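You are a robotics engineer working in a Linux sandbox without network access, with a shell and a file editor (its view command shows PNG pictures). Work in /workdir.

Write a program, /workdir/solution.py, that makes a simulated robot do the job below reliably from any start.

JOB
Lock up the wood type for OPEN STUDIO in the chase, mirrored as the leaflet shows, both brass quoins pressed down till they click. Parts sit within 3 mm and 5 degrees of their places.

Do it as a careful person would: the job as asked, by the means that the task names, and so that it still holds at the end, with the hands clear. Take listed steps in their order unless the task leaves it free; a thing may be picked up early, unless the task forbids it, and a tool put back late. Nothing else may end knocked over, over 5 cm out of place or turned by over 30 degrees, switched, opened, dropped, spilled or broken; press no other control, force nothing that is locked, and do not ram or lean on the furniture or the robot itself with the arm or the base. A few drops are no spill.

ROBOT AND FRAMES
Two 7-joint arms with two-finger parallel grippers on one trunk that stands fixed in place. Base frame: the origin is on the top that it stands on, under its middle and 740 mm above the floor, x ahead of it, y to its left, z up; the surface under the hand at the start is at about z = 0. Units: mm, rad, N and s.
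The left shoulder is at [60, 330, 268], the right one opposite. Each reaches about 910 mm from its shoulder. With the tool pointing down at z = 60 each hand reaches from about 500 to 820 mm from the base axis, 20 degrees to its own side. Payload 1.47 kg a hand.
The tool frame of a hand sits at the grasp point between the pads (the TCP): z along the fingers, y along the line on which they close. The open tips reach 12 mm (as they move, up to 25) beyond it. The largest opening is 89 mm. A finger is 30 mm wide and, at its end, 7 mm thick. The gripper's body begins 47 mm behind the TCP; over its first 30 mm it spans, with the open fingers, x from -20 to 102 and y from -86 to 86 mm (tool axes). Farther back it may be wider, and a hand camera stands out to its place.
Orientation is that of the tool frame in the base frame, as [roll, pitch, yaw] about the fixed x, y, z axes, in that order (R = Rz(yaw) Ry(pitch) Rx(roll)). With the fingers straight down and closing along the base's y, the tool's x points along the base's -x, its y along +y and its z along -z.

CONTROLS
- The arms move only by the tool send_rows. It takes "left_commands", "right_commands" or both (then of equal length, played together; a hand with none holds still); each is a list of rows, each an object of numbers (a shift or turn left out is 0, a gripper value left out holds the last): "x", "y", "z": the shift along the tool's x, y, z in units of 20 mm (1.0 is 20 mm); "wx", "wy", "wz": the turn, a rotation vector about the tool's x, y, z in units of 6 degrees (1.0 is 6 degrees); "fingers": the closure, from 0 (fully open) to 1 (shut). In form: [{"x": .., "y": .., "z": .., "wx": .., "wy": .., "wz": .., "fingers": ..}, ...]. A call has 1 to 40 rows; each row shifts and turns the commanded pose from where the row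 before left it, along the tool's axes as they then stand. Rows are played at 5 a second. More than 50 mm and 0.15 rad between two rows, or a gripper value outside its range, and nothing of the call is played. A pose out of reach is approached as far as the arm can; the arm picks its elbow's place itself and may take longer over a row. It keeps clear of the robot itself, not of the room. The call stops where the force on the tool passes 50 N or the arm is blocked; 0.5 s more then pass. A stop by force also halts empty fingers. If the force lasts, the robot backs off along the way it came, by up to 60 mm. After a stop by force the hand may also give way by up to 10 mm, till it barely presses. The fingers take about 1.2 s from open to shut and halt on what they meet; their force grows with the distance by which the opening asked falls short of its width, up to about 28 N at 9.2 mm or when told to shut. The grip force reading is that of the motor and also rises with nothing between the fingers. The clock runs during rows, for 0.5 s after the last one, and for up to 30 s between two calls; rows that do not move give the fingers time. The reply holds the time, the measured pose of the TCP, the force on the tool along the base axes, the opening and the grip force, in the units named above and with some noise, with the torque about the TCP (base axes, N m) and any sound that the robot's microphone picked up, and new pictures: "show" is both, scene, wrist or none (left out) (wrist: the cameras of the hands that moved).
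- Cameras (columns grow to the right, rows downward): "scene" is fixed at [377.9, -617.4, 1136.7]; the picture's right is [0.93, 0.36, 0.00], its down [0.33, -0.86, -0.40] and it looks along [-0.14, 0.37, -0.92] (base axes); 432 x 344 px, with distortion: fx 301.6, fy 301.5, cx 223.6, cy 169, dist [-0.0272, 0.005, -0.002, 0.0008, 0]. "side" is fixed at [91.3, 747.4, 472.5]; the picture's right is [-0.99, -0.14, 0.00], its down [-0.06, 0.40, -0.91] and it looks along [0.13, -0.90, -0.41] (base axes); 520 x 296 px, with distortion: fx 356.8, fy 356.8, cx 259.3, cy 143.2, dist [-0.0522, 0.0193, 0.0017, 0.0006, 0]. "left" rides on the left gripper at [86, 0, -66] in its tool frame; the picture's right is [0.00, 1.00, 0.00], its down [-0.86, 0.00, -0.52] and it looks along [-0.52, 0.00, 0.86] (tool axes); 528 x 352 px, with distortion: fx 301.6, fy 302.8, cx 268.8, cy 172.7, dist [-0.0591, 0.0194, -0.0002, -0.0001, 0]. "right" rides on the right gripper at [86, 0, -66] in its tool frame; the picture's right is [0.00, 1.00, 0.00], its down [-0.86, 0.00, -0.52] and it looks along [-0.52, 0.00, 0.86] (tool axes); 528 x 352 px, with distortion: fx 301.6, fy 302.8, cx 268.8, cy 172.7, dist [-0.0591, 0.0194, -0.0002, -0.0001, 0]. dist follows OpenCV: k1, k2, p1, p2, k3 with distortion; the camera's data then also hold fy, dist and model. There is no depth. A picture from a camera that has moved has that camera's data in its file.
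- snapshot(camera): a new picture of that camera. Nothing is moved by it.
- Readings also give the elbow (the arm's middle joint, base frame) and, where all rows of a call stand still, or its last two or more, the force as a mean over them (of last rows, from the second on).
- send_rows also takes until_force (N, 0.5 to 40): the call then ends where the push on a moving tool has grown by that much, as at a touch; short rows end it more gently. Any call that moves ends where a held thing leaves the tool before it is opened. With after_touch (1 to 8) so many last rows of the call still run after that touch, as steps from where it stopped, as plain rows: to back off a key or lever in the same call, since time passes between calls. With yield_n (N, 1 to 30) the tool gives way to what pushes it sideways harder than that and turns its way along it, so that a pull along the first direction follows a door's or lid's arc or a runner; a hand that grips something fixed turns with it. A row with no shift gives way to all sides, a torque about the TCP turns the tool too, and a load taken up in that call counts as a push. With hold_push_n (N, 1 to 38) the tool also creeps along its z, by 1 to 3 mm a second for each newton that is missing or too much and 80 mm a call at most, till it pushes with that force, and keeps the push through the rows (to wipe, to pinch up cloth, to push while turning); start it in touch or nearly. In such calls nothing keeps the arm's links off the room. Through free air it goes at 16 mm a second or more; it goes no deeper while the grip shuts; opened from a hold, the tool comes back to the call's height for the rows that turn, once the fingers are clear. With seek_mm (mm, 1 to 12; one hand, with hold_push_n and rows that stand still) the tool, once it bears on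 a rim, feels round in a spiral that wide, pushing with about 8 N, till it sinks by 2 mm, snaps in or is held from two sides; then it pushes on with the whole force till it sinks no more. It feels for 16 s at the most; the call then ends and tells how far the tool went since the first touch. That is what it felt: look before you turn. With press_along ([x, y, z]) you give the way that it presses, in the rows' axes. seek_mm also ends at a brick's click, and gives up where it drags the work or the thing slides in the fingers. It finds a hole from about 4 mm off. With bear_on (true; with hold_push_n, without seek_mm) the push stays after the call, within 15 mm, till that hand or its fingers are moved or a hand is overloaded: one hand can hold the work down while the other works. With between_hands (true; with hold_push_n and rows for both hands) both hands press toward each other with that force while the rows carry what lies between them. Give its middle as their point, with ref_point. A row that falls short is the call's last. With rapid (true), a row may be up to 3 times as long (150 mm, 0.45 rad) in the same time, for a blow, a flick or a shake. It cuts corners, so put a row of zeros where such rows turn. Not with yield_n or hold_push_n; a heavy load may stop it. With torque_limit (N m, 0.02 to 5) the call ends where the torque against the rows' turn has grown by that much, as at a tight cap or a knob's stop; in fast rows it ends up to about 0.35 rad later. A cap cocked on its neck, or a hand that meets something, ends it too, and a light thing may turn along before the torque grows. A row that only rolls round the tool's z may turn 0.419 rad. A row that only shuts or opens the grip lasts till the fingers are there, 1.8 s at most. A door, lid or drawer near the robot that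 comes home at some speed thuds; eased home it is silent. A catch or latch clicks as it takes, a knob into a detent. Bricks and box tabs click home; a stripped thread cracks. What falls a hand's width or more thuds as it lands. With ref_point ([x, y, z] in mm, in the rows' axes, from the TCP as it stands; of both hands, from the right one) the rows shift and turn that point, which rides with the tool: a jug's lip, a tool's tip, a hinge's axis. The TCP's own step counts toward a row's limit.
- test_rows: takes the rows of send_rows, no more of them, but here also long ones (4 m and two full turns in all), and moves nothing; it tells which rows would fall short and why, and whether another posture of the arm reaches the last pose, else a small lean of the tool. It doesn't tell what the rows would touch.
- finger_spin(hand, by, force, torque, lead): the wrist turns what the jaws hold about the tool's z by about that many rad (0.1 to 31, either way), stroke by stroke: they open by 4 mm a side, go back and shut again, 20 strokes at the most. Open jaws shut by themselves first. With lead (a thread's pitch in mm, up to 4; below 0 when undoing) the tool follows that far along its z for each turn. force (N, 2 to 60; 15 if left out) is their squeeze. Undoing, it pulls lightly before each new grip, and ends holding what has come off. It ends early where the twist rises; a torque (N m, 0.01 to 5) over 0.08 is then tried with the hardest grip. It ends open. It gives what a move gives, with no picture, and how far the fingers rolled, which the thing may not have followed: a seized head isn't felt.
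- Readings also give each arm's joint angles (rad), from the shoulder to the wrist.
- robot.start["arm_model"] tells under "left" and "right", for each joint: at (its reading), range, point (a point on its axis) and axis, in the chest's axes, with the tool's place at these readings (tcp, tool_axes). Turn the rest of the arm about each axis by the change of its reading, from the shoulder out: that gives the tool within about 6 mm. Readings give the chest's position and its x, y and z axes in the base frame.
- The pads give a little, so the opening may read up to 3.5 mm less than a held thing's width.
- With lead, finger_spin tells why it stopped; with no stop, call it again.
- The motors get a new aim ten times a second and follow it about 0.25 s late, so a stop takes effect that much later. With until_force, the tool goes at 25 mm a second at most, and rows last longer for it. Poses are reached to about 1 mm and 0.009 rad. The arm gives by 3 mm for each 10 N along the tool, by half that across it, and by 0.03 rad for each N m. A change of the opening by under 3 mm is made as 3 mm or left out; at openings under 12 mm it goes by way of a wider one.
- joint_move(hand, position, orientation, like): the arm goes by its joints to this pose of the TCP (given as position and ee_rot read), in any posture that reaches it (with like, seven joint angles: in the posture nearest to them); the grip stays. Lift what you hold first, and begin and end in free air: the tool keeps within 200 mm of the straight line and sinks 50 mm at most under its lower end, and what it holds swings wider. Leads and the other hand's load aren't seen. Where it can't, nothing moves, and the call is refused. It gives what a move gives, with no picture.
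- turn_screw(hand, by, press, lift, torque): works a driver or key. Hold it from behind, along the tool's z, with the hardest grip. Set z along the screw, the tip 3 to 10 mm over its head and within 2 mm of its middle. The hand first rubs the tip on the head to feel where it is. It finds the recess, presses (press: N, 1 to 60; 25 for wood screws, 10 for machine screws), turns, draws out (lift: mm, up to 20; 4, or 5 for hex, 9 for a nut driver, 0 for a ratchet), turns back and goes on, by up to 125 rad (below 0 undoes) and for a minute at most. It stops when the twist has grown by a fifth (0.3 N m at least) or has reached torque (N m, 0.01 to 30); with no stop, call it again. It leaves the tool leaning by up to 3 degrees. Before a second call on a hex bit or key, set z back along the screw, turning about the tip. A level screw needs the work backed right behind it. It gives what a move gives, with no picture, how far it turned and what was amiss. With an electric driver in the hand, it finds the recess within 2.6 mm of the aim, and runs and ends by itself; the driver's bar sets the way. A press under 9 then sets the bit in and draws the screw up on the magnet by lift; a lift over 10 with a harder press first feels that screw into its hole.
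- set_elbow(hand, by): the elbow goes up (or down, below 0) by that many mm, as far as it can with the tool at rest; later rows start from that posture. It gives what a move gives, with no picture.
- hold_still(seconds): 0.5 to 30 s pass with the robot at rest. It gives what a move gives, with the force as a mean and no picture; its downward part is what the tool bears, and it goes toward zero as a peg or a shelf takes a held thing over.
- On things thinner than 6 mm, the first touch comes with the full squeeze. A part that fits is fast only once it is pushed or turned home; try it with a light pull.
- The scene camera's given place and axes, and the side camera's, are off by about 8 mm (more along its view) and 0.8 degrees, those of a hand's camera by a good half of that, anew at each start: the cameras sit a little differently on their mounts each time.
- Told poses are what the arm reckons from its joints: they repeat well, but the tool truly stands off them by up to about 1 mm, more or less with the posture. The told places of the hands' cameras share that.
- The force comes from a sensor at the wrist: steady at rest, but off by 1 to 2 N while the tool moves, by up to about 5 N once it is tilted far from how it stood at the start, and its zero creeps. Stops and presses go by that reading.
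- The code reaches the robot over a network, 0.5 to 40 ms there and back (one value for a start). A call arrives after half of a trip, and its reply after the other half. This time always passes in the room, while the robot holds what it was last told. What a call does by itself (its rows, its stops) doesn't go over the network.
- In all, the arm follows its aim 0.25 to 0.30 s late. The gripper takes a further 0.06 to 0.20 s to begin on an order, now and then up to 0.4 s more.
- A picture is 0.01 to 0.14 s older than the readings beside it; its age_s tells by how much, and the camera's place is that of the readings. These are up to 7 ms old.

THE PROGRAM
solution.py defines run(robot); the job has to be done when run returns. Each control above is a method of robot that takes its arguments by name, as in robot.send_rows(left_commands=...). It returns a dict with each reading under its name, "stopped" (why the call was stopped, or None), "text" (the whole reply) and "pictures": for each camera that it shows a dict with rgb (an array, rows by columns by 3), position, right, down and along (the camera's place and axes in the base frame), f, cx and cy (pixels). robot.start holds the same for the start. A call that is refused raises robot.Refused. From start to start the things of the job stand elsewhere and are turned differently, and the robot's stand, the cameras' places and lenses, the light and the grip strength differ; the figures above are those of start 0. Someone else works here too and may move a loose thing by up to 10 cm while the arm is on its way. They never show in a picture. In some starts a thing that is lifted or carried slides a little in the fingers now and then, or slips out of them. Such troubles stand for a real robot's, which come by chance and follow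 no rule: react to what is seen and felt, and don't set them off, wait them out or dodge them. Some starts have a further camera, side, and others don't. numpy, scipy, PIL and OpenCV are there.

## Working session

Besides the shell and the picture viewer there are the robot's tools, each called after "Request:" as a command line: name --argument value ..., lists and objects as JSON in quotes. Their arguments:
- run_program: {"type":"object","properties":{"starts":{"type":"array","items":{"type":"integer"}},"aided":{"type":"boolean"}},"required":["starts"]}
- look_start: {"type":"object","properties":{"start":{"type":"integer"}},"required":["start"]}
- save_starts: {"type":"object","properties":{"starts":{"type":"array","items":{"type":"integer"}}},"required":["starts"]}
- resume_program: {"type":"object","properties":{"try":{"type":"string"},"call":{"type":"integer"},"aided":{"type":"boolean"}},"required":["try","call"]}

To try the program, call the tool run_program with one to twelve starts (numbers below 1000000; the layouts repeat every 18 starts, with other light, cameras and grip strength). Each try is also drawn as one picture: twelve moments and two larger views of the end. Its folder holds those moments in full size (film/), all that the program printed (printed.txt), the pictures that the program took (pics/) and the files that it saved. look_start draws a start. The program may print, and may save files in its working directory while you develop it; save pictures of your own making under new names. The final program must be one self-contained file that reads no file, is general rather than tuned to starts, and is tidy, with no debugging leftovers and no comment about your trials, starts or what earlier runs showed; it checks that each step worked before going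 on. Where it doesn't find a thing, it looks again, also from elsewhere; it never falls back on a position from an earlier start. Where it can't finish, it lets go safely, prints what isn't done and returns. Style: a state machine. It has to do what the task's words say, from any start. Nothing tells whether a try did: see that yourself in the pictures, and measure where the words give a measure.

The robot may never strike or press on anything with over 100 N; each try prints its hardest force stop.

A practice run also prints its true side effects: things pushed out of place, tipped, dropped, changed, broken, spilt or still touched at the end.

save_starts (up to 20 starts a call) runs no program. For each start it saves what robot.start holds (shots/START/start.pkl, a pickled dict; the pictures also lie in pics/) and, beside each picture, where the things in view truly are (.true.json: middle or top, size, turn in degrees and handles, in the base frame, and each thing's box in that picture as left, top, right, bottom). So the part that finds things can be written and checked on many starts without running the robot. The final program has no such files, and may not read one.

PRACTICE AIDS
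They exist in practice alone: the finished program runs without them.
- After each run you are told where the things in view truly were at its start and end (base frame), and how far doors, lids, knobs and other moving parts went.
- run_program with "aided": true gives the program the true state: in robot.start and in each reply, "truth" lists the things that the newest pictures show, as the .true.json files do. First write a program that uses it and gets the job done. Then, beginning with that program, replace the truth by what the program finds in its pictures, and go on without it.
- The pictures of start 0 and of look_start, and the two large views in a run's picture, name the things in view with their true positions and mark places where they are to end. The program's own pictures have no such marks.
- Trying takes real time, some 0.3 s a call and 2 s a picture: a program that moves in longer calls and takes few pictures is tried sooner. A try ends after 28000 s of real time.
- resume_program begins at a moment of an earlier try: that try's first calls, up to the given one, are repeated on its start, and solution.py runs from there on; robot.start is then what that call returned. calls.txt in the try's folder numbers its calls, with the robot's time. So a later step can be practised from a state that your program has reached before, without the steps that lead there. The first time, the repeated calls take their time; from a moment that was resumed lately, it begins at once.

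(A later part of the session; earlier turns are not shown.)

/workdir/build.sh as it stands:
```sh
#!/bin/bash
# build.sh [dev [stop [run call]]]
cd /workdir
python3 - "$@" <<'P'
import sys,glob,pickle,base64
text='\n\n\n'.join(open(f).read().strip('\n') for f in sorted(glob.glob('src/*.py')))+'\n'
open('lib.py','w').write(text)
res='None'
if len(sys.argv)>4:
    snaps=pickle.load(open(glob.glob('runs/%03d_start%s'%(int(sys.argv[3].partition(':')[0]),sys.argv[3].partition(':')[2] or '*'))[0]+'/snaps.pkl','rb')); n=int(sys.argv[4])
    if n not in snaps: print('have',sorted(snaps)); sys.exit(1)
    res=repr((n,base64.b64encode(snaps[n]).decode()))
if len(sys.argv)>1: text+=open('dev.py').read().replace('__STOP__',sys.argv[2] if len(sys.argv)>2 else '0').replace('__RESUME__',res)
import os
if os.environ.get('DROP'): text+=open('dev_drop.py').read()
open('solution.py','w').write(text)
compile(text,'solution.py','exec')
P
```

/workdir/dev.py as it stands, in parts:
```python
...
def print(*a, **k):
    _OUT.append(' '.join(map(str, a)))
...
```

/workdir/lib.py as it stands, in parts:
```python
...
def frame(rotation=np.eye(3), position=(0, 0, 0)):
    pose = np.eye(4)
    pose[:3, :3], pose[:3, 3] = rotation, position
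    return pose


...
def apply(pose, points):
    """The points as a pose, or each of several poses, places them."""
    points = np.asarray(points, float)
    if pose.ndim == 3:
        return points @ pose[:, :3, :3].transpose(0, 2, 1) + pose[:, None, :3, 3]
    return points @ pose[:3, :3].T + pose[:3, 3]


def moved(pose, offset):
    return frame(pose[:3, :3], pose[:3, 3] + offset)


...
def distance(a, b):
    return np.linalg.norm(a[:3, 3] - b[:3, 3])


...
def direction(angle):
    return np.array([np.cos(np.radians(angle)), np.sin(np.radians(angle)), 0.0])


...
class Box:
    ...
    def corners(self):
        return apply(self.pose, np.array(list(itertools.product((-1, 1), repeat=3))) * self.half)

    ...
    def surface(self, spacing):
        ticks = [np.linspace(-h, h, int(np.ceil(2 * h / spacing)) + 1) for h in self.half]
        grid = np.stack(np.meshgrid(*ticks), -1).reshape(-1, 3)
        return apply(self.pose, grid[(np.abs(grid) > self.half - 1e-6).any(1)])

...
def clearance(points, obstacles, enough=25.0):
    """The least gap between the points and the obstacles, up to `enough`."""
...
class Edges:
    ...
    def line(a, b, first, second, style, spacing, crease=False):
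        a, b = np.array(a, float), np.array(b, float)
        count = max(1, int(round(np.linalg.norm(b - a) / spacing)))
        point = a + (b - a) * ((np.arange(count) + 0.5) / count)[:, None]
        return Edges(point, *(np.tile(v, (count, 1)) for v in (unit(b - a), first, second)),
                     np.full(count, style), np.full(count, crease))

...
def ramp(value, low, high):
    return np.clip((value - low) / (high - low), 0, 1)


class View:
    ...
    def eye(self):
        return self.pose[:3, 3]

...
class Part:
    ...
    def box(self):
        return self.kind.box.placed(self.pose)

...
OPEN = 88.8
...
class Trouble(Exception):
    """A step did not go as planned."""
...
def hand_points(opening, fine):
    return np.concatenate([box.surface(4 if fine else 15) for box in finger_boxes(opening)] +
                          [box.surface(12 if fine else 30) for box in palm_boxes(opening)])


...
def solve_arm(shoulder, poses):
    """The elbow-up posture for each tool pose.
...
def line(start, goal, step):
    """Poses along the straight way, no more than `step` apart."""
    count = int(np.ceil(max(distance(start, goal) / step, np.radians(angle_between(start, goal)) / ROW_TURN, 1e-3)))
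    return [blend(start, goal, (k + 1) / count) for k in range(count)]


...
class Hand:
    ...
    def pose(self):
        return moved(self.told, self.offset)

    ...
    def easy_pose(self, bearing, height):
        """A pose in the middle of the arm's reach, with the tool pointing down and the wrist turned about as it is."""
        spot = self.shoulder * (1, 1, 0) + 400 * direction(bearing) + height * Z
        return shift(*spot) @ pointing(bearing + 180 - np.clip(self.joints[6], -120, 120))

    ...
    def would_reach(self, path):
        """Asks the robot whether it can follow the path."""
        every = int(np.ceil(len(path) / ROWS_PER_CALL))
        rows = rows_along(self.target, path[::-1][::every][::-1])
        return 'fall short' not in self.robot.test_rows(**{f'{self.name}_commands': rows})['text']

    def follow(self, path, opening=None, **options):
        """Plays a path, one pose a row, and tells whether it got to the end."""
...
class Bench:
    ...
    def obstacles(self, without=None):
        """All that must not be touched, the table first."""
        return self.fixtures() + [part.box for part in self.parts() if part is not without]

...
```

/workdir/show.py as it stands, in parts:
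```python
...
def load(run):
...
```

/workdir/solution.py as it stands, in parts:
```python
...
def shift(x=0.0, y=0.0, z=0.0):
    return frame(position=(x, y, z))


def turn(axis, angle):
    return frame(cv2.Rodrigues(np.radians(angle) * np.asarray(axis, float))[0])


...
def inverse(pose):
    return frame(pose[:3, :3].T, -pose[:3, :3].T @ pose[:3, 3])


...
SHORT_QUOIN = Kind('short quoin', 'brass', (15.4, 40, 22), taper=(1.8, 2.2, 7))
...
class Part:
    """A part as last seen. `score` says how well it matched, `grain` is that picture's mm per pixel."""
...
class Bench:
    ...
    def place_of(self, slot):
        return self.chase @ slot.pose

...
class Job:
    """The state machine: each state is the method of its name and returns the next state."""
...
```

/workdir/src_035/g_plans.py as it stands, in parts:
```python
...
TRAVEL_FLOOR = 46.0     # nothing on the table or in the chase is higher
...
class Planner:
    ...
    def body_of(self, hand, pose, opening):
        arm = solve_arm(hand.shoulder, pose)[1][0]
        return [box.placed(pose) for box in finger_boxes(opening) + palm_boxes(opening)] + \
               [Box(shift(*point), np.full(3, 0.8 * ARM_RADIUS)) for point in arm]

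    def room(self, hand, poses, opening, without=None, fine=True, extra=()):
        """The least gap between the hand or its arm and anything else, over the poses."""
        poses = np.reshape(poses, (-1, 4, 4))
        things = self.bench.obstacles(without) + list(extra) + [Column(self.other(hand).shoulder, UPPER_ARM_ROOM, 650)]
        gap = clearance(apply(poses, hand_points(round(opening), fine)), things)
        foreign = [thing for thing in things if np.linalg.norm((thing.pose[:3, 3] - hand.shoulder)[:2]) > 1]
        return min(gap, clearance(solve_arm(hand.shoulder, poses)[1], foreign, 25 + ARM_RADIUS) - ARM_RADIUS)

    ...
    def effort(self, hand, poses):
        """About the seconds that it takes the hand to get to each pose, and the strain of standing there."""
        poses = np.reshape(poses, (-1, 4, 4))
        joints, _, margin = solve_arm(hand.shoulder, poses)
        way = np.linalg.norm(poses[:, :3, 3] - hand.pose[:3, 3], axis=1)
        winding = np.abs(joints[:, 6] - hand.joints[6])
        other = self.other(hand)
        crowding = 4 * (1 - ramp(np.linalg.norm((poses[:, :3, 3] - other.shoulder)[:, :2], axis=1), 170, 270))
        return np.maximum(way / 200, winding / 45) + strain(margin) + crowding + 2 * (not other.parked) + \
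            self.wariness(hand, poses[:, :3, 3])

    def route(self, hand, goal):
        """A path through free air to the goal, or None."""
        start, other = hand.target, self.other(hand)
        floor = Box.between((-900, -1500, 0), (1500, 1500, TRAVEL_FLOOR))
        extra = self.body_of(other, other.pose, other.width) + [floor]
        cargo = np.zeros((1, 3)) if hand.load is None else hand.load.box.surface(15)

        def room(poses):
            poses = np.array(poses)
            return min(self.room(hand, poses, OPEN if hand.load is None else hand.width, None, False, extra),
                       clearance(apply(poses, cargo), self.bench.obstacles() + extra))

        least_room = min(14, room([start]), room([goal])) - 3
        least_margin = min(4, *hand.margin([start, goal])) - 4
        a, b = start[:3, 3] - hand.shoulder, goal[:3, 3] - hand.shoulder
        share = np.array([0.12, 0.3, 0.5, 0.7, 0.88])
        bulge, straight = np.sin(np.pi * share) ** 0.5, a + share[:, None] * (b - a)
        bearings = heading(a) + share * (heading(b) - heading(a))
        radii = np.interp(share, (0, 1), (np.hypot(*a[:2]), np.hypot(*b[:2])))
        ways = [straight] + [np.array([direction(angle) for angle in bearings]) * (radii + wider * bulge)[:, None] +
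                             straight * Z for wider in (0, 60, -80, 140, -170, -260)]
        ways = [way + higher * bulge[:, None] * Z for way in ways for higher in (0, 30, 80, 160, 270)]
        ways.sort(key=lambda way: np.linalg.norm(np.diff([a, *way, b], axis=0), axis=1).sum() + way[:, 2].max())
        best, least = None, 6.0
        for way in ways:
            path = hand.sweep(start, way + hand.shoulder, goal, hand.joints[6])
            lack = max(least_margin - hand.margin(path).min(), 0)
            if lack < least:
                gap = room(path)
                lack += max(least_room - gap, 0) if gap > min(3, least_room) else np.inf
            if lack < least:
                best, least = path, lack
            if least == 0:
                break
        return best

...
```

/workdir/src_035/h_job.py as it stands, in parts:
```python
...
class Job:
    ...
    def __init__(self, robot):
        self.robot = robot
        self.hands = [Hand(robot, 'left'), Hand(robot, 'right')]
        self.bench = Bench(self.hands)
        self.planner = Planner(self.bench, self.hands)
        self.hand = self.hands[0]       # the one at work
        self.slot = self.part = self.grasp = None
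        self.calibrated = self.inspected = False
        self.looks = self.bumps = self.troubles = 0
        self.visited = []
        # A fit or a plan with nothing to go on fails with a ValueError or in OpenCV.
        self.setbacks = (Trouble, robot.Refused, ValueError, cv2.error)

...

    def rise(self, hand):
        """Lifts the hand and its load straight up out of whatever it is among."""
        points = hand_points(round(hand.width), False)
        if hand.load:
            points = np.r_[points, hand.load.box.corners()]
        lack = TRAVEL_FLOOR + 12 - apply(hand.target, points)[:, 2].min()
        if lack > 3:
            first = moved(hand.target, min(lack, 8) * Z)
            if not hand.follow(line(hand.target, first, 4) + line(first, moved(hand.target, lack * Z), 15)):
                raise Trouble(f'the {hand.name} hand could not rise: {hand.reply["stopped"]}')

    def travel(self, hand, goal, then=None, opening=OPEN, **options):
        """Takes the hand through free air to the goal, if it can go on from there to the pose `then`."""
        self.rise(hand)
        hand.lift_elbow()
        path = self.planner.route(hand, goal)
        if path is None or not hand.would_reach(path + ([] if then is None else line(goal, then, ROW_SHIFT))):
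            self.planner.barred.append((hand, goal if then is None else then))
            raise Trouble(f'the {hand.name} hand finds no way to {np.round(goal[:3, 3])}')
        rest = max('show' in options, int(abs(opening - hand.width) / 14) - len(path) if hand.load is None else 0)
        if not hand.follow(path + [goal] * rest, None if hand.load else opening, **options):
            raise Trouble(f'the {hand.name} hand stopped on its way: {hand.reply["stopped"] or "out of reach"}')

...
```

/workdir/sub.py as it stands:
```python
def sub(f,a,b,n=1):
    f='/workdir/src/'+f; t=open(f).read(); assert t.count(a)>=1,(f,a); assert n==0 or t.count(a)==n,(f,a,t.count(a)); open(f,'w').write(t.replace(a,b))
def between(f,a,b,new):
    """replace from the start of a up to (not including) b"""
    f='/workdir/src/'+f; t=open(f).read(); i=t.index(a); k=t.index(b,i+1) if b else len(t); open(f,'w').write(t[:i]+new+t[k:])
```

```bash
cd /workdir && cat > t74.py <<'E'
from lib import *
np.set_printoptions(precision=1, suppress=True, linewidth=200)
sh=np.array([60,330,268.]); ot=np.array([60,-330,268.])
for z in (30,81,130):
    p=frame(Rotation.from_euler('xyz',[-3.138,0.524,-2.791]).as_matrix(),[336.7,-196.7,z])
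    j,pts,m=solve_arm(sh,p)
    print(z,np.linalg.norm((pts[0]-ot)[:,:2],axis=1),pts[0,:3], np.linalg.norm((apply(p,hand_points(40,False))-ot)[:,:2],axis=1).min())
E
python t74.py; cat sub.py; grep -c 'finds no way' runs/03[2567]*/printed.txt | grep -v ':0'; grep -h 'test:' runs/032*/out.txt runs/035*/out.txt | cut -c1-230
```

```text
30 [219.3 184.7 235.1 265.9 304.9 349.4 397.5 448.1] [[ 253.3 -226.5  183.2]
 [ 220.3 -238.3  243.9]
 [ 227.3 -164.8  262. ]] 169.84791133661807
81 [219.3 184.7 232.6 266.6 309.4 357.8 409.7 464.2] [[ 253.3 -226.5  234.2]
 [ 220.3 -238.3  294.9]
 [ 222.9 -164.   310.7]] 169.84791133661807
130 [219.3 184.7 230.  267.1 313.3 365.2 420.7 478.5] [[ 253.3 -226.5  283.2]
 [ 220.3 -238.3  343.9]
 [ 218.7 -163.6  357.5]] 169.84791133661807
def sub(f,a,b,n=1):
    f='/workdir/src/'+f; t=open(f).read(); assert t.count(a)>=1,(f,a); assert n==0 or t.count(a)==n,(f,a,t.count(a)); open(f,'w').write(t.replace(a,b))
def between(f,a,b,new):
    """replace from the start of a up to (not including) b"""
    f='/workdir/src/'+f; t=open(f).read(); i=t.index(a); k=t.index(b,i+1) if b else len(t); open(f,'w').write(t[:i]+new+t[k:])
runs/032_start56/printed.txt:2
runs/032_start57/printed.txt:1
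runs/032_start63/printed.txt:2
runs/032_start64/printed.txt:1
runs/032_start67/printed.txt:11
runs/035_start68/printed.txt:1
runs/035_start70/printed.txt:1
runs/036_start71/printed.txt:1
runs/036_start72/printed.txt:1
runs/037_start74/printed.txt:1
runs/037_start81/printed.txt:2
    #95 test: right hand would fall short: row 26 (row 26: the arm would meet the other arm; short by 42.0 mm and 0.035 rad; no clear posture reaches the last pose from here; it does with the tool turned by [-0.035, 0.262, 0.0] ra
    #517 test: left hand would fall short: row 36, 37, 38 (row 36: the arm would meet the other arm; short by 7.0 mm and 0.0 rad; another posture of the arm reaches the last pose)
    #338 test: left hand would fall short: row 13, 14, 15, 16 (row 13: the arm would meet the other arm; short by 16.0 mm and 0.122 rad; no clear posture reaches the last pose from here; it does with the tool turned by [-0.262, -0
    #276 test: left hand would fall short: row 17, 18 (row 17: the arm would meet the other arm; short by 5.0 mm and 0.035 rad; another posture of the arm reaches the last pose)
    #532 test: right hand would fall short: row 38 (row 38: the arm would meet the robot's body; short by 10.0 mm and 0.0 rad; another posture of the arm reaches the last pose)
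    #385 test: right hand would fall short: row 6 (row 6: the arm would meet the other arm; short by 16.0 mm and 0.052 rad; another posture of the arm reaches the last pose)
    #504 test: right hand would fall short: row 6, 7, 8 (row 6: joint 1 at its end (1 is at the shoulder); short by 23.0 mm and 0.052 rad; another posture of the arm reaches the last pose)
    #524 test: right hand would fall short: row 6, 7, 8 (row 6: joint 1 at its end (1 is at the shoulder); short by 25.0 mm and 0.07 rad; another posture of the arm reaches the last pose)
    #543 test: right hand would fall short: row 6, 7, 8 (row 6: joint 1 at its end (1 is at the shoulder); short by 24.0 mm and 0.07 rad; another posture of the arm reaches the last pose)
    #563 test: right hand would fall short: row 6, 7, 8 (row 6: joint 1 at its end (1 is at the shoulder); short by 25.0 mm and 0.07 rad; another posture of the arm reaches the last pose)
    #581 test: right hand would fall short: row 6, 7, 8 (row 6: joint 1 at its end (1 is at the shoulder); short by 24.0 mm and 0.07 rad; another posture of the arm reaches the last pose)
    #601 test: right hand would fall short: row 6, 7, 8 (row 6: joint 1 at its end (1 is at the shoulder); short by 24.0 mm and 0.07 rad; another posture of the arm reaches the last pose)
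    #620 test: right hand would fall short: row 6, 7, 8 (row 6: joint 1 at its end (1 is at the shoulder); short by 24.0 mm and 0.07 rad; another posture of the arm reaches the last pose)
    #640 test: right hand would fall short: row 6, 7, 8 (row 6: joint 1 at its end (1 is at the shoulder); short by 26.0 mm and 0.07 rad; another posture of the arm reaches the last pose)
    #659 test: right hand would fall short: row 6, 7, 8 (row 6: joint 1 at its end (1 is at the shoulder); short by 24.0 mm and 0.07 rad; another posture of the arm reaches the last pose)
    #679 test: right hand would fall short: row 6, 7, 8 (row 6: joint 1 at its end (1 is at the shoulder); short by 22.0 mm and 0.052 rad; another posture of the arm reaches the last pose)
    #699 test: right hand would fall short: row 6, 7, 8 (row 6: joint 1 at its end (1 is at the shoulder); short by 24.0 mm and 0.07 rad; another posture of the arm reaches the last pose)
    #135 test: right hand would fall short: row 13 (row 13: the arm would meet the other arm; short by 20.0 mm and 0.122 rad; another posture of the arm reaches the last pose)
    #221 test: right hand would fall short: row 6 (row 6: the arm would meet the other arm; short by 14.0 mm and 0.035 rad; another posture of the arm reaches the last pose)
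```

```bash
cd /workdir && cat > ed40.py <<'E'
from sub import *
sub('g_plans.py', '''        joints, _, margin = solve_arm(hand.shoulder, poses)
        way = np.linalg.norm(poses[:, :3, 3] - hand.pose[:3, 3], axis=1)
        winding = np.abs(joints[:, 6] - hand.joints[6])
        other = self.other(hand)
        crowding = 4 * (1 - ramp(np.linalg.norm((poses[:, :3, 3] - other.shoulder)[:, :2], axis=1), 170, 270))
''', '''        joints, arm, margin = solve_arm(hand.shoulder, poses)
        way = np.linalg.norm(poses[:, :3, 3] - hand.pose[:3, 3], axis=1)
        winding = np.abs(joints[:, 6] - hand.joints[6])
        other, ends = self.other(hand), np.stack([poses[:, :3, 3], arm[:, 1], arm[:, 2]])
        crowding = 4 * (1 - ramp(np.linalg.norm((ends - other.shoulder)[..., :2], axis=2).min(0), 170, 270))
''')
between('g_plans.py', '    def route(self, hand, goal):', '        least_margin = min(4', '''    def leeway(self, hand, poses, floor=0.0):
        """The least gap that the hand and its load keep, over the poses, from all things and from a level."""
        other, poses = self.other(hand), np.array(poses)
        extra = self.body_of(other, other.pose, other.width) + [Box.between((-900, -1500, -50), (1500, 1500, floor))]
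        cargo = np.zeros((1, 3)) if hand.load is None else hand.load.box.surface(15)
        return min(self.room(hand, poses, OPEN if hand.load is None else hand.width, None, False, extra),
                   clearance(apply(poses, cargo), self.bench.obstacles() + extra))

    def way_out(self, hand, lift):
        """A short path that goes up by `lift` and aside, toward the middle of the arm's reach if it can, or None."""
        start, middle = hand.target, hand.easy_pose(0, 200)
        least_room = min(5, self.leeway(hand, [start])) - 1
        goals = [moved(start, lift * Z + step * direction(angle)) for step in (40, 80) for angle in range(0, 360, 45)]
        goals.sort(key=lambda goal: distance(start, goal) + distance(goal, middle))
        paths = (line(start, goal, 10) for goal in goals)
        return next((path for path in paths if self.leeway(hand, path) > least_room and hand.would_reach(path)), None)

    def route(self, hand, goal):
        """A path through free air to the goal, or None."""
        start = hand.target
        least_room = min(14, self.leeway(hand, [start, goal], TRAVEL_FLOOR)) - 3
''')
sub('g_plans.py', 'gap = room(path)', 'gap = self.leeway(hand, path, TRAVEL_FLOOR)')
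between('h_job.py', '    def rise(self, hand):', '    def travel(', '''    def rise(self, hand):
        """Lifts the hand and its load out of whatever it is among: straight up as far as it can, then at a slant."""
        points = hand_points(round(hand.width), False)
        if hand.load:
            points = np.r_[points, hand.load.box.corners()]
        lack = TRAVEL_FLOOR + 12 - apply(hand.target, points)[:, 2].min()
        if lack > 3:
            first, top = moved(hand.target, min(lack, 8) * Z), moved(hand.target, lack * Z)
            if hand.follow(line(hand.target, first, 4) + line(first, top, 15)):
                return
            if hand.reply['stopped'] or not self.sidestep(hand, (top - hand.target)[2, 3]):
                raise Trouble(f'the {hand.name} hand could not rise: {hand.reply["stopped"] or "out of reach"}')

    def sidestep(self, hand, lift=0.0):
        """Takes a hand that is hemmed in a little way aside, and tells whether it got there."""
        path = self.planner.way_out(hand, lift)
        return path is not None and hand.follow(path)

''')
sub('h_job.py', '''        self.visited = []
        # A fit''', '''        self.visited = []
        self.halted_at = np.eye(4)      # where the last mishap left the hand
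        # A fit''')
sub('h_job.py', '''            self.rise(hand)
        if not self.calibrated:
''', '''            self.rise(hand)
        if distance(self.hand.pose, self.halted_at) < 3:
            self.sidestep(self.hand)
        self.halted_at = self.hand.pose
        if not self.calibrated:
''')
E
python ed40.py && python lint.py && awk 'length>120' src/*.py; diff -r src src_035 | head -120
```

```text
unused global run
undefined []
diff -r src/g_plans.py src_035/g_plans.py
131c131
<         joints, arm, margin = solve_arm(hand.shoulder, poses)
---
>         joints, _, margin = solve_arm(hand.shoulder, poses)
134,135c134,135
<         other, ends = self.other(hand), np.stack([poses[:, :3, 3], arm[:, 1], arm[:, 2]])
<         crowding = 4 * (1 - ramp(np.linalg.norm((ends - other.shoulder)[..., :2], axis=2).min(0), 170, 270))
---
>         other = self.other(hand)
>         crowding = 4 * (1 - ramp(np.linalg.norm((poses[:, :3, 3] - other.shoulder)[:, :2], axis=1), 170, 270))
139,142c139,143
<     def leeway(self, hand, poses, floor=0.0):
<         """The least gap that the hand and its load keep, over the poses, from all things and from a level."""
<         other, poses = self.other(hand), np.array(poses)
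<         extra = self.body_of(other, other.pose, other.width) + [Box.between((-900, -1500, -50), (1500, 1500, floor))]
---
>     def route(self, hand, goal):
>         """A path through free air to the goal, or None."""
>         start, other = hand.target, self.other(hand)
>         floor = Box.between((-900, -1500, 0), (1500, 1500, TRAVEL_FLOOR))
>         extra = self.body_of(other, other.pose, other.width) + [floor]
144,145d144
<         return min(self.room(hand, poses, OPEN if hand.load is None else hand.width, None, False, extra),
<                    clearance(apply(poses, cargo), self.bench.obstacles() + extra))
147,154c146,149
<     def way_out(self, hand, lift):
<         """A short path that goes up by `lift` and aside, toward the middle of the arm's reach if it can, or None."""
<         start, middle = hand.target, hand.easy_pose(0, 200)
<         least_room = min(5, self.leeway(hand, [start])) - 1
<         goals = [moved(start, lift * Z + step * direction(angle)) for step in (40, 80) for angle in range(0, 360, 45)]
<         goals.sort(key=lambda goal: distance(start, goal) + distance(goal, middle))
<         paths = (line(start, goal, 10) for goal in goals)
<         return next((path for path in paths if self.leeway(hand, path) > least_room and hand.would_reach(path)), None)
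---
>         def room(poses):
>             poses = np.array(poses)
>             return min(self.room(hand, poses, OPEN if hand.load is None else hand.width, None, False, extra),
>                        clearance(apply(poses, cargo), self.bench.obstacles() + extra))
156,159c151
<     def route(self, hand, goal):
<         """A path through free air to the goal, or None."""
<         start = hand.target
<         least_room = min(14, self.leeway(hand, [start, goal], TRAVEL_FLOOR)) - 3
---
>         least_room = min(14, room([start]), room([goal])) - 3
175c167
<                 gap = self.leeway(hand, path, TRAVEL_FLOOR)
---
>                 gap = room(path)
diff -r src/h_job.py src_035/h_job.py
26d25
<         self.halted_at = np.eye(4)      # where the last mishap left the hand
46c45
<         """Lifts the hand and its load out of whatever it is among: straight up as far as it can, then at a slant."""
---
>         """Lifts the hand and its load straight up out of whatever it is among."""
52,61c51,53
<             first, top = moved(hand.target, min(lack, 8) * Z), moved(hand.target, lack * Z)
<             if hand.follow(line(hand.target, first, 4) + line(first, top, 15)):
<                 return
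<             if hand.reply['stopped'] or not self.sidestep(hand, (top - hand.target)[2, 3]):
<                 raise Trouble(f'the {hand.name} hand could not rise: {hand.reply["stopped"] or "out of reach"}')
< 
<     def sidestep(self, hand, lift=0.0):
<         """Takes a hand that is hemmed in a little way aside, and tells whether it got there."""
<         path = self.planner.way_out(hand, lift)
<         return path is not None and hand.follow(path)
---
>             first = moved(hand.target, min(lack, 8) * Z)
>             if not hand.follow(line(hand.target, first, 4) + line(first, moved(hand.target, lack * Z), 15)):
>                 raise Trouble(f'the {hand.name} hand could not rise: {hand.reply["stopped"]}')
575,577d566
<         if distance(self.hand.pose, self.halted_at) < 3:
<             self.sidestep(self.hand)
<         self.halted_at = self.hand.pose
```

```bash
cd /workdir && ./build.sh && cat >> solution.py <<'E'


def run(robot):
    np.set_printoptions(precision=1, suppress=True, linewidth=200)
    job = Job(robot)
    job.bench.chase = shift(394, -16.8, 20) @ turn(Z, -90)
    for slot in job.bench.slots[:-1]:
        slot.part = Part(slot.kind, job.bench.place_of(slot))
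    h = job.hands[0]
    job.hands[1].parked = True
    h.load = Part(SHORT_QUOIN, inverse(h.pose) @ shift(352, -192, 7.7) @ turn(Z, 20) @ turn(Y, 90))
    for k in range(3):
        job.rise(h)
        print('risen', h.pose[:3, 3], h.joints)
        if k == 0:
            print(job.sidestep(h), h.pose[:3, 3])
    job.travel(h, moved(h.easy_pose(0, 200), 0 * Z))
    print('travelled', h.pose[:3, 3])
E
```

```text
(no output)
```

Request:
resume_program --try "037_start74" --call 515

```text
start 74: the program ran to its end; ended at 985 s after 7 calls; force stops 0; side effects: type quoin side is still touched; picture: runs/040_start74/film.png
truly, at the start (base frame, mm): star block middle [150.0, 499.0, 12.0], turned 13.0 degrees; letter o block middle [226.0, -131.0, 12.0], turned 81.0 degrees; letter p block middle [223.0, 274.0, 12.0], turned -39.0 degrees; letter e block middle [261.0, -413.0, 12.0], turned 78.0 degrees; letter n block middle [484.0, 206.0, 12.0], turned -127.0 degrees; star block middle [254.0, -287.0, 12.0], turned -120.0 degrees; letter s block middle [126.0, -130.0, 12.0], turned 85.0 degrees; letter t block middle [314.0, 519.0, 12.0], turned -80.0 degrees; letter u block middle [434.0, -214.0, 12.0], turned -178.0 degrees; letter d block middle [159.0, 148.0, 12.0], turned 66.0 degrees; letter i block middle [240.0, -200.0, 12.0], turned -96.0 degrees; letter o block middle [40.0, 213.0, 12.0], turned -166.0 degrees; thin reglet middle [346.0, 428.0, 6.0], turned 13.0 degrees; long spacing bar middle [462.0, -107.0, 9.0], turned 45.0 degrees; short spacing bar middle [475.0, 343.0, 9.0], turned 86.0 degrees; short quoin middle [352.0, -192.0, 8.0], turned 20.0 degrees
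truly, at the end (base frame, mm): star block middle [369.0, -6.0, 32.0], turned -90.0 degrees; letter o block middle [369.0, 20.0, 32.0], turned 90.0 degrees; letter p block middle [369.0, 49.0, 32.0], turned -90.0 degrees; letter e block middle [369.0, 75.0, 32.0], turned -90.0 degrees; letter n block middle [369.0, 103.0, 32.0], turned -90.0 degrees; star block middle [369.0, 130.0, 32.0], turned -90.0 degrees; letter s block middle [307.0, -2.0, 32.0], turned 90.0 degrees; letter t block middle [307.0, 25.0, 32.0], turned -90.0 degrees; letter u block middle [307.0, 53.0, 32.0], turned -90.0 degrees; letter d block middle [307.0, 83.0, 32.0], turned -90.0 degrees; letter i block middle [307.0, 104.0, 32.0], turned -90.0 degrees; letter o block middle [307.0, 126.0, 32.0], turned -90.0 degrees; thin reglet middle [338.0, 62.0, 29.0], turned 90.0 degrees; long spacing bar middle [273.0, 62.0, 29.0], turned 90.0 degrees; short spacing bar middle [337.0, 150.0, 29.0], turned 0.0 degrees; short quoin middle [458.0, 332.0, 174.0], turned 121.0 degrees
risen [ 336.1 -156.8   88.1] [-58.4  28.7 -13.6 105.7  45.7  56.2  60. ]
True [ 336.6 -117.2   88.5]
risen [ 336.6 -117.2   88.5] [-56.   22.6 -13.4 115.1  46.6  52.3  59.2]
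risen [ 336.6 -117.2   88.5] [-56.   22.6 -13.4 115.1  46.6  52.3  59.2]
travelled [459.2 329.6 201.5]
```

```bash
cd /workdir && cp -r src src_041 && ./build.sh && tail -3 solution.py && md5sum solution.py
```

```text
def run(robot):
    Job(robot).run()
3f2af894fb7d7d7c2aa72950ba478d1b  solution.py
```

Request:
run_program --starts '[74,86,87,88,89,90]'

```text
start 74: the program ran to its end; ended at 1089 s after 554 calls; force stops 0; side effects: none; picture: runs/041_start74/film.png
truly, at the start (base frame, mm): star block middle [150.0, 499.0, 12.0], turned 13.0 degrees; letter o block middle [226.0, -131.0, 12.0], turned 81.0 degrees; letter p block middle [223.0, 274.0, 12.0], turned -39.0 degrees; letter e block middle [261.0, -413.0, 12.0], turned 78.0 degrees; letter n block middle [484.0, 206.0, 12.0], turned -127.0 degrees; star block middle [254.0, -287.0, 12.0], turned -120.0 degrees; letter s block middle [126.0, -130.0, 12.0], turned 85.0 degrees; letter t block middle [314.0, 519.0, 12.0], turned -80.0 degrees; letter u block middle [434.0, -214.0, 12.0], turned -178.0 degrees; letter d block middle [159.0, 148.0, 12.0], turned 66.0 degrees; letter i block middle [240.0, -200.0, 12.0], turned -96.0 degrees; letter o block middle [40.0, 213.0, 12.0], turned -166.0 degrees; thin reglet middle [346.0, 428.0, 6.0], turned 13.0 degrees; long spacing bar middle [462.0, -107.0, 9.0], turned 45.0 degrees; short spacing bar middle [475.0, 343.0, 9.0], turned 86.0 degrees; short quoin middle [352.0, -192.0, 8.0], turned 20.0 degrees
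truly, at the end (base frame, mm): star block middle [369.0, 130.0, 32.0], turned -90.0 degrees; letter o block middle [369.0, 20.0, 32.0], turned 90.0 degrees; letter p block middle [369.0, 49.0, 32.0], turned -90.0 degrees; letter e block middle [369.0, 75.0, 32.0], turned -90.0 degrees; letter n block middle [369.0, 103.0, 32.0], turned -90.0 degrees; star block middle [369.0, -6.0, 32.0], turned -90.0 degrees; letter s block middle [307.0, -2.0, 32.0], turned 90.0 degrees; letter t block middle [307.0, 25.0, 32.0], turned -90.0 degrees; letter u block middle [306.0, 53.0, 32.0], turned -90.0 degrees; letter d block middle [306.0, 83.0, 32.0], turned -90.0 degrees; letter i block middle [306.0, 104.0, 32.0], turned -90.0 degrees; letter o block middle [306.0, 126.0, 32.0], turned -90.0 degrees; thin reglet middle [338.0, 62.0, 29.0], turned 90.0 degrees; long spacing bar middle [272.0, 62.0, 29.0], turned 90.0 degrees; short spacing bar middle [337.0, 150.0, 29.0], turned 0.0 degrees; short quoin middle [338.0, 168.0, 31.0], turned 90.0 degrees
APPROACH: the right hand finds no way to [219. 279. 131.]
SET_IN: the right hand stopped on its way: stopped in row 9 (right hand): the held thing left the tool; the commanded pose is now the measured one
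PICK: the jaws did not close on the N

start 86: the program ran to its end; ended at 1117 s after 559 calls; force stops 0; side effects: none; picture: runs/041_start86/film.png
truly, at the start (base frame, mm): star block middle [242.0, 423.0, 12.0], turned 146.0 degrees; letter o block middle [197.0, -211.0, 12.0], turned 2.0 degrees; letter p block middle [202.0, 186.0, 12.0], turned 111.0 degrees; letter e block middle [106.0, -191.0, 12.0], turned -49.0 degrees; letter n block middle [181.0, 250.0, 12.0], turned 88.0 degrees; star block middle [400.0, -83.0, 12.0], turned 73.0 degrees; letter s block middle [518.0, -39.0, 12.0], turned -68.0 degrees; letter t block middle [157.0, 545.0, 12.0], turned 92.0 degrees; letter u block middle [531.0, -111.0, 12.0], turned 39.0 degrees; letter d block middle [405.0, 529.0, 12.0], turned 47.0 degrees; letter i block middle [258.0, -292.0, 12.0], turned -85.0 degrees; letter o block middle [381.0, 446.0, 12.0], turned 37.0 degrees; thin reglet middle [522.0, 293.0, 6.0], turned -103.0 degrees; long spacing bar middle [512.0, -220.0, 9.0], turned -149.0 degrees; short spacing bar middle [570.0, 444.0, 9.0], turned -49.0 degrees; short quoin middle [168.0, -101.0, 8.0], turned -45.0 degrees
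truly, at the end (base frame, mm): star block middle [419.0, 180.0, 32.0], turned 90.0 degrees; letter o block middle [419.0, 70.0, 32.0], turned 90.0 degrees; letter p block middle [419.0, 99.0, 32.0], turned -90.0 degrees; letter e block middle [419.0, 125.0, 32.0], turned -90.0 degrees; letter n block middle [419.0, 153.0, 32.0], turned 90.0 degrees; star block middle [419.0, 44.0, 32.0], turned 90.0 degrees; letter s block middle [357.0, 48.0, 32.0], turned -90.0 degrees; letter t block middle [357.0, 75.0, 32.0], turned -90.0 degrees; letter u block middle [357.0, 103.0, 32.0], turned -90.0 degrees; letter d block middle [357.0, 133.0, 32.0], turned -90.0 degrees; letter i block middle [357.0, 154.0, 32.0], turned -90.0 degrees; letter o block middle [357.0, 176.0, 32.0], turned -90.0 degrees; thin reglet middle [388.0, 112.0, 29.0], turned 90.0 degrees; long spacing bar middle [323.0, 112.0, 29.0], turned -90.0 degrees; short spacing bar middle [388.0, 200.0, 29.0], turned 0.0 degrees; short quoin middle [388.0, 218.0, 31.0], turned -90.0 degrees
APPROACH: the right hand finds no way to [185. 251. 132.]

start 87: the program ran to its end; ended at 967 s after 485 calls; force stops 0; side effects: none; picture: runs/041_start87/film.png
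truly, at the start (base frame, mm): star block middle [204.0, 66.0, 12.0], turned 37.0 degrees; letter o block middle [200.0, -257.0, 12.0], turned 136.0 degrees; letter p block middle [553.0, 83.0, 12.0], turned 147.0 degrees; letter e block middle [514.0, -211.0, 12.0], turned 134.0 degrees; letter n block middle [118.0, 127.0, 12.0], turned -62.0 degrees; star block middle [296.0, -464.0, 12.0], turned -157.0 degrees; letter s block middle [529.0, -107.0, 12.0], turned -155.0 degrees; letter t block middle [483.0, 391.0, 12.0], turned 153.0 degrees; letter u block middle [481.0, -300.0, 12.0], turned -106.0 degrees; letter d block middle [468.0, 317.0, 12.0], turned 165.0 degrees; letter i block middle [305.0, -162.0, 12.0], turned 147.0 degrees; letter o block middle [298.0, 254.0, 12.0], turned -64.0 degrees; thin reglet middle [549.0, 283.0, 6.0], turned -81.0 degrees; long spacing bar middle [180.0, -135.0, 9.0], turned -57.0 degrees; short spacing bar middle [214.0, 333.0, 9.0], turned -89.0 degrees; short quoin middle [266.0, -266.0, 8.0], turned 103.0 degrees
truly, at the end (base frame, mm): star block middle [419.0, -56.0, 32.0], turned 90.0 degrees; letter o block middle [357.0, 76.0, 32.0], turned 90.0 degrees; letter p block middle [419.0, -1.0, 32.0], turned -90.0 degrees; letter e block middle [419.0, 25.0, 32.0], turned -90.0 degrees; letter n block middle [419.0, 53.0, 32.0], turned -90.0 degrees; star block middle [419.0, 80.0, 32.0], turned -90.0 degrees; letter s block middle [357.0, -52.0, 32.0], turned -90.0 degrees; letter t block middle [357.0, -25.0, 32.0], turned -90.0 degrees; letter u block middle [357.0, 3.0, 32.0], turned -90.0 degrees; letter d block middle [357.0, 33.0, 32.0], turned -90.0 degrees; letter i block middle [357.0, 54.0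, 32.0], turned 90.0 degrees; letter o block middle [419.0, -30.0, 32.0], turned -90.0 degrees; thin reglet middle [388.0, 12.0, 29.0], turned 90.0 degrees; long spacing bar middle [323.0, 12.0, 29.0], turned -90.0 degrees; short spacing bar middle [387.0, 100.0, 29.0], turned 180.0 degrees; short quoin middle [388.0, 118.0, 31.0], turned 90.0 degrees

start 88: the program ran to its end; ended at 1118 s after 553 calls; force stops 0; side effects: none; picture: runs/041_start88/film.png
truly, at the start (base frame, mm): star block middle [528.0, 469.0, 12.0], turned 72.0 degrees; letter o block middle [115.0, -75.0, 12.0], turned -172.0 degrees; letter p block middle [240.0, 601.0, 12.0], turned 144.0 degrees; letter e block middle [548.0, -10.0, 12.0], turned -116.0 degrees; letter n block middle [326.0, 674.0, 12.0], turned -174.0 degrees; star block middle [190.0, 290.0, 12.0], turned 3.0 degrees; letter s block middle [538.0, 250.0, 12.0], turned 44.0 degrees; letter t block middle [247.0, 12.0, 12.0], turned -11.0 degrees; letter u block middle [299.0, -193.0, 12.0], turned -121.0 degrees; letter d block middle [362.0, 433.0, 12.0], turned 56.0 degrees; letter i block middle [409.0, -62.0, 12.0], turned -150.0 degrees; letter o block middle [190.0, 391.0, 12.0], turned -148.0 degrees; thin reglet middle [471.0, 629.0, 6.0], turned 131.0 degrees; long spacing bar middle [438.0, -161.0, 9.0], turned 35.0 degrees; short spacing bar middle [297.0, 516.0, 9.0], turned 87.0 degrees; short quoin middle [331.0, 11.0, 8.0], turned 63.0 degrees
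truly, at the end (base frame, mm): star block middle [419.0, 280.0, 32.0], turned 90.0 degrees; letter o block middle [357.0, 276.0, 32.0], turned -90.0 degrees; letter p block middle [419.0, 199.0, 32.0], turned -90.0 degrees; letter e block middle [419.0, 225.0, 32.0], turned -90.0 degrees; letter n block middle [419.0, 253.0, 32.0], turned 90.0 degrees; star block middle [419.0, 144.0, 32.0], turned -90.0 degrees; letter s block middle [357.0, 148.0, 32.0], turned 90.0 degrees; letter t block middle [357.0, 175.0, 32.0], turned -90.0 degrees; letter u block middle [357.0, 203.0, 32.0], turned -90.0 degrees; letter d block middle [357.0, 233.0, 32.0], turned -90.0 degrees; letter i block middle [357.0, 254.0, 32.0], turned -90.0 degrees; letter o block middle [419.0, 170.0, 32.0], turned 90.0 degrees; thin reglet middle [388.0, 212.0, 29.0], turned -90.0 degrees; long spacing bar middle [323.0, 212.0, 29.0], turned 90.0 degrees; short spacing bar middle [387.0, 300.0, 29.0], turned 0.0 degrees; short quoin middle [388.0, 318.0, 31.0], turned 90.0 degrees
PUSH_HOME: the star does not stand where it was pushed

start 89: the program ran to its end; ended at 1266 s after 636 calls; force stops 0; side effects: none; picture: runs/041_start89/film.png
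truly, at the start (base frame, mm): star block middle [323.0, 135.0, 12.0], turned 158.0 degrees; letter o block middle [525.0, -290.0, 12.0], turned 2.0 degrees; letter p block middle [280.0, 236.0, 12.0], turned 179.0 degrees; letter e block middle [534.0, -221.0, 12.0], turned 157.0 degrees; letter n block middle [678.0, 150.0, 12.0], turned 48.0 degrees; star block middle [199.0, -356.0, 12.0], turned 98.0 degrees; letter s block middle [186.0, -265.0, 12.0], turned 106.0 degrees; letter t block middle [141.0, 175.0, 12.0], turned -53.0 degrees; letter u block middle [384.0, -337.0, 12.0], turned 4.0 degrees; letter d block middle [192.0, 8.0, 12.0], turned -118.0 degrees; letter i block middle [236.0, -431.0, 12.0], turned 113.0 degrees; letter o block middle [525.0, 254.0, 12.0], turned -124.0 degrees; thin reglet middle [438.0, 459.0, 6.0], turned -37.0 degrees; long spacing bar middle [435.0, -335.0, 9.0], turned -97.0 degrees; short spacing bar middle [492.0, 149.0, 9.0], turned 78.0 degrees; short quoin middle [259.0, -245.0, 8.0], turned 136.0 degrees
truly, at the end (base frame, mm): star block middle [419.0, -156.0, 32.0], turned 90.0 degrees; letter o block middle [419.0, -130.0, 32.0], turned -90.0 degrees; letter p block middle [419.0, -101.0, 32.0], turned -90.0 degrees; letter e block middle [419.0, -75.0, 32.0], turned -90.0 degrees; letter n block middle [419.0, -47.0, 32.0], turned 90.0 degrees; star block middle [419.0, -20.0, 32.0], turned 90.0 degrees; letter s block middle [357.0, -152.0, 32.0], turned 90.0 degrees; letter t block middle [357.0, -125.0, 32.0], turned -90.0 degrees; letter u block middle [357.0, -97.0, 32.0], turned -90.0 degrees; letter d block middle [356.0, -67.0, 32.0], turned -90.0 degrees; letter i block middle [356.0, -46.0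, 32.0], turned -90.0 degrees; letter o block middle [356.0, -24.0, 32.0], turned -90.0 degrees; thin reglet middle [388.0, -88.0, 29.0], turned 90.0 degrees; long spacing bar middle [322.0, -88.0, 29.0], turned -90.0 degrees; short spacing bar middle [387.0, 0.0, 29.0], turned 0.0 degrees; short quoin middle [388.0, 18.0, 31.0], turned -90.0 degrees
SET_IN: the O met something on its way down
SET_IN: the right hand stopped on its way: stopped in row 14 (right hand): the held thing left the tool; the commanded pose is now the measured one
PUSH_HOME: the P does not stand where it was pushed
SET_ASIDE: the left hand stopped on its way: stopped in row 3 (left hand): the held thing left the tool; the commanded pose is now the measured one
INSERT: the left hand stopped on its way: stopped in row 5 (left hand): the held thing left the tool; the commanded pose is now the measured one

start 90: the program ran to its end; ended at 1236 s after 656 calls; force stops 0; side effects: none; picture: runs/041_start90/film.png
truly, at the start (base frame, mm): star block middle [388.0, 36.0, 12.0], turned -61.0 degrees; letter o block middle [114.0, -471.0, 12.0], turned -114.0 degrees; letter p block middle [94.0, 73.0, 12.0], turned 96.0 degrees; letter e block middle [203.0, -475.0, 12.0], turned 10.0 degrees; letter n block middle [349.0, 113.0, 12.0], turned 5.0 degrees; star block middle [588.0, -457.0, 12.0], turned -83.0 degrees; letter s block middle [215.0, -227.0, 12.0], turned 127.0 degrees; letter t block middle [156.0, -57.0, 12.0], turned -99.0 degrees; letter u block middle [173.0, -648.0, 12.0], turned -59.0 degrees; letter d block middle [314.0, 38.0, 12.0], turned -50.0 degrees; letter i block middle [449.0, -446.0, 12.0], turned -60.0 degrees; letter o block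 middle [483.0, 210.0, 12.0], turned 146.0 degrees; thin reglet middle [178.0, 248.0, 6.0], turned -13.0 degrees; long spacing bar middle [279.0, -486.0, 9.0], turned -82.0 degrees; short spacing bar middle [486.0, 70.0, 9.0], turned 94.0 degrees; short quoin middle [380.0, -603.0, 8.0], turned -53.0 degrees
truly, at the end (base frame, mm): star block middle [419.0, -256.0, 32.0], turned -90.0 degrees; letter o block middle [419.0, -230.0, 32.0], turned -90.0 degrees; letter p block middle [419.0, -201.0, 32.0], turned -90.0 degrees; letter e block middle [419.0, -175.0, 32.0], turned -90.0 degrees; letter n block middle [419.0, -147.0, 32.0], turned -90.0 degrees; star block middle [419.0, -120.0, 32.0], turned -90.0 degrees; letter s block middle [357.0, -252.0, 32.0], turned 90.0 degrees; letter t block middle [357.0, -225.0, 32.0], turned -90.0 degrees; letter u block middle [357.0, -197.0, 32.0], turned -90.0 degrees; letter d block middle [357.0, -167.0, 32.0], turned -90.0 degrees; letter i block middle [357.0, -146.0, 32.0], turned 90.0 degrees; letter o block middle [357.0, -124.0, 32.0], turned 90.0 degrees; thin reglet middle [388.0, -188.0, 29.0], turned 90.0 degrees; long spacing bar middle [323.0, -188.0, 29.0], turned -90.0 degrees; short spacing bar middle [388.0, -100.0, 29.0], turned 0.0 degrees; short quoin middle [388.0, -82.0, 31.0], turned -90.0 degrees
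APPROACH: the right hand finds no way to [221. 239. 129.]
PICK: the left hand could not rise: stopped in row 6 (left hand): the held thing left the tool; the commanded pose is now the measured one
SET_ASIDE: the left hand stopped on its way: stopped in row 13 (left hand): the held thing left the tool; the commanded pose is now the measured one
INSERT: the left hand stopped on its way: stopped in row 1 (left hand): the held thing left the tool; the commanded pose is now the measured one
PICK: the left hand could not rise: stopped in row 5 (left hand): the held thing left the tool; the commanded pose is now the measured one
```

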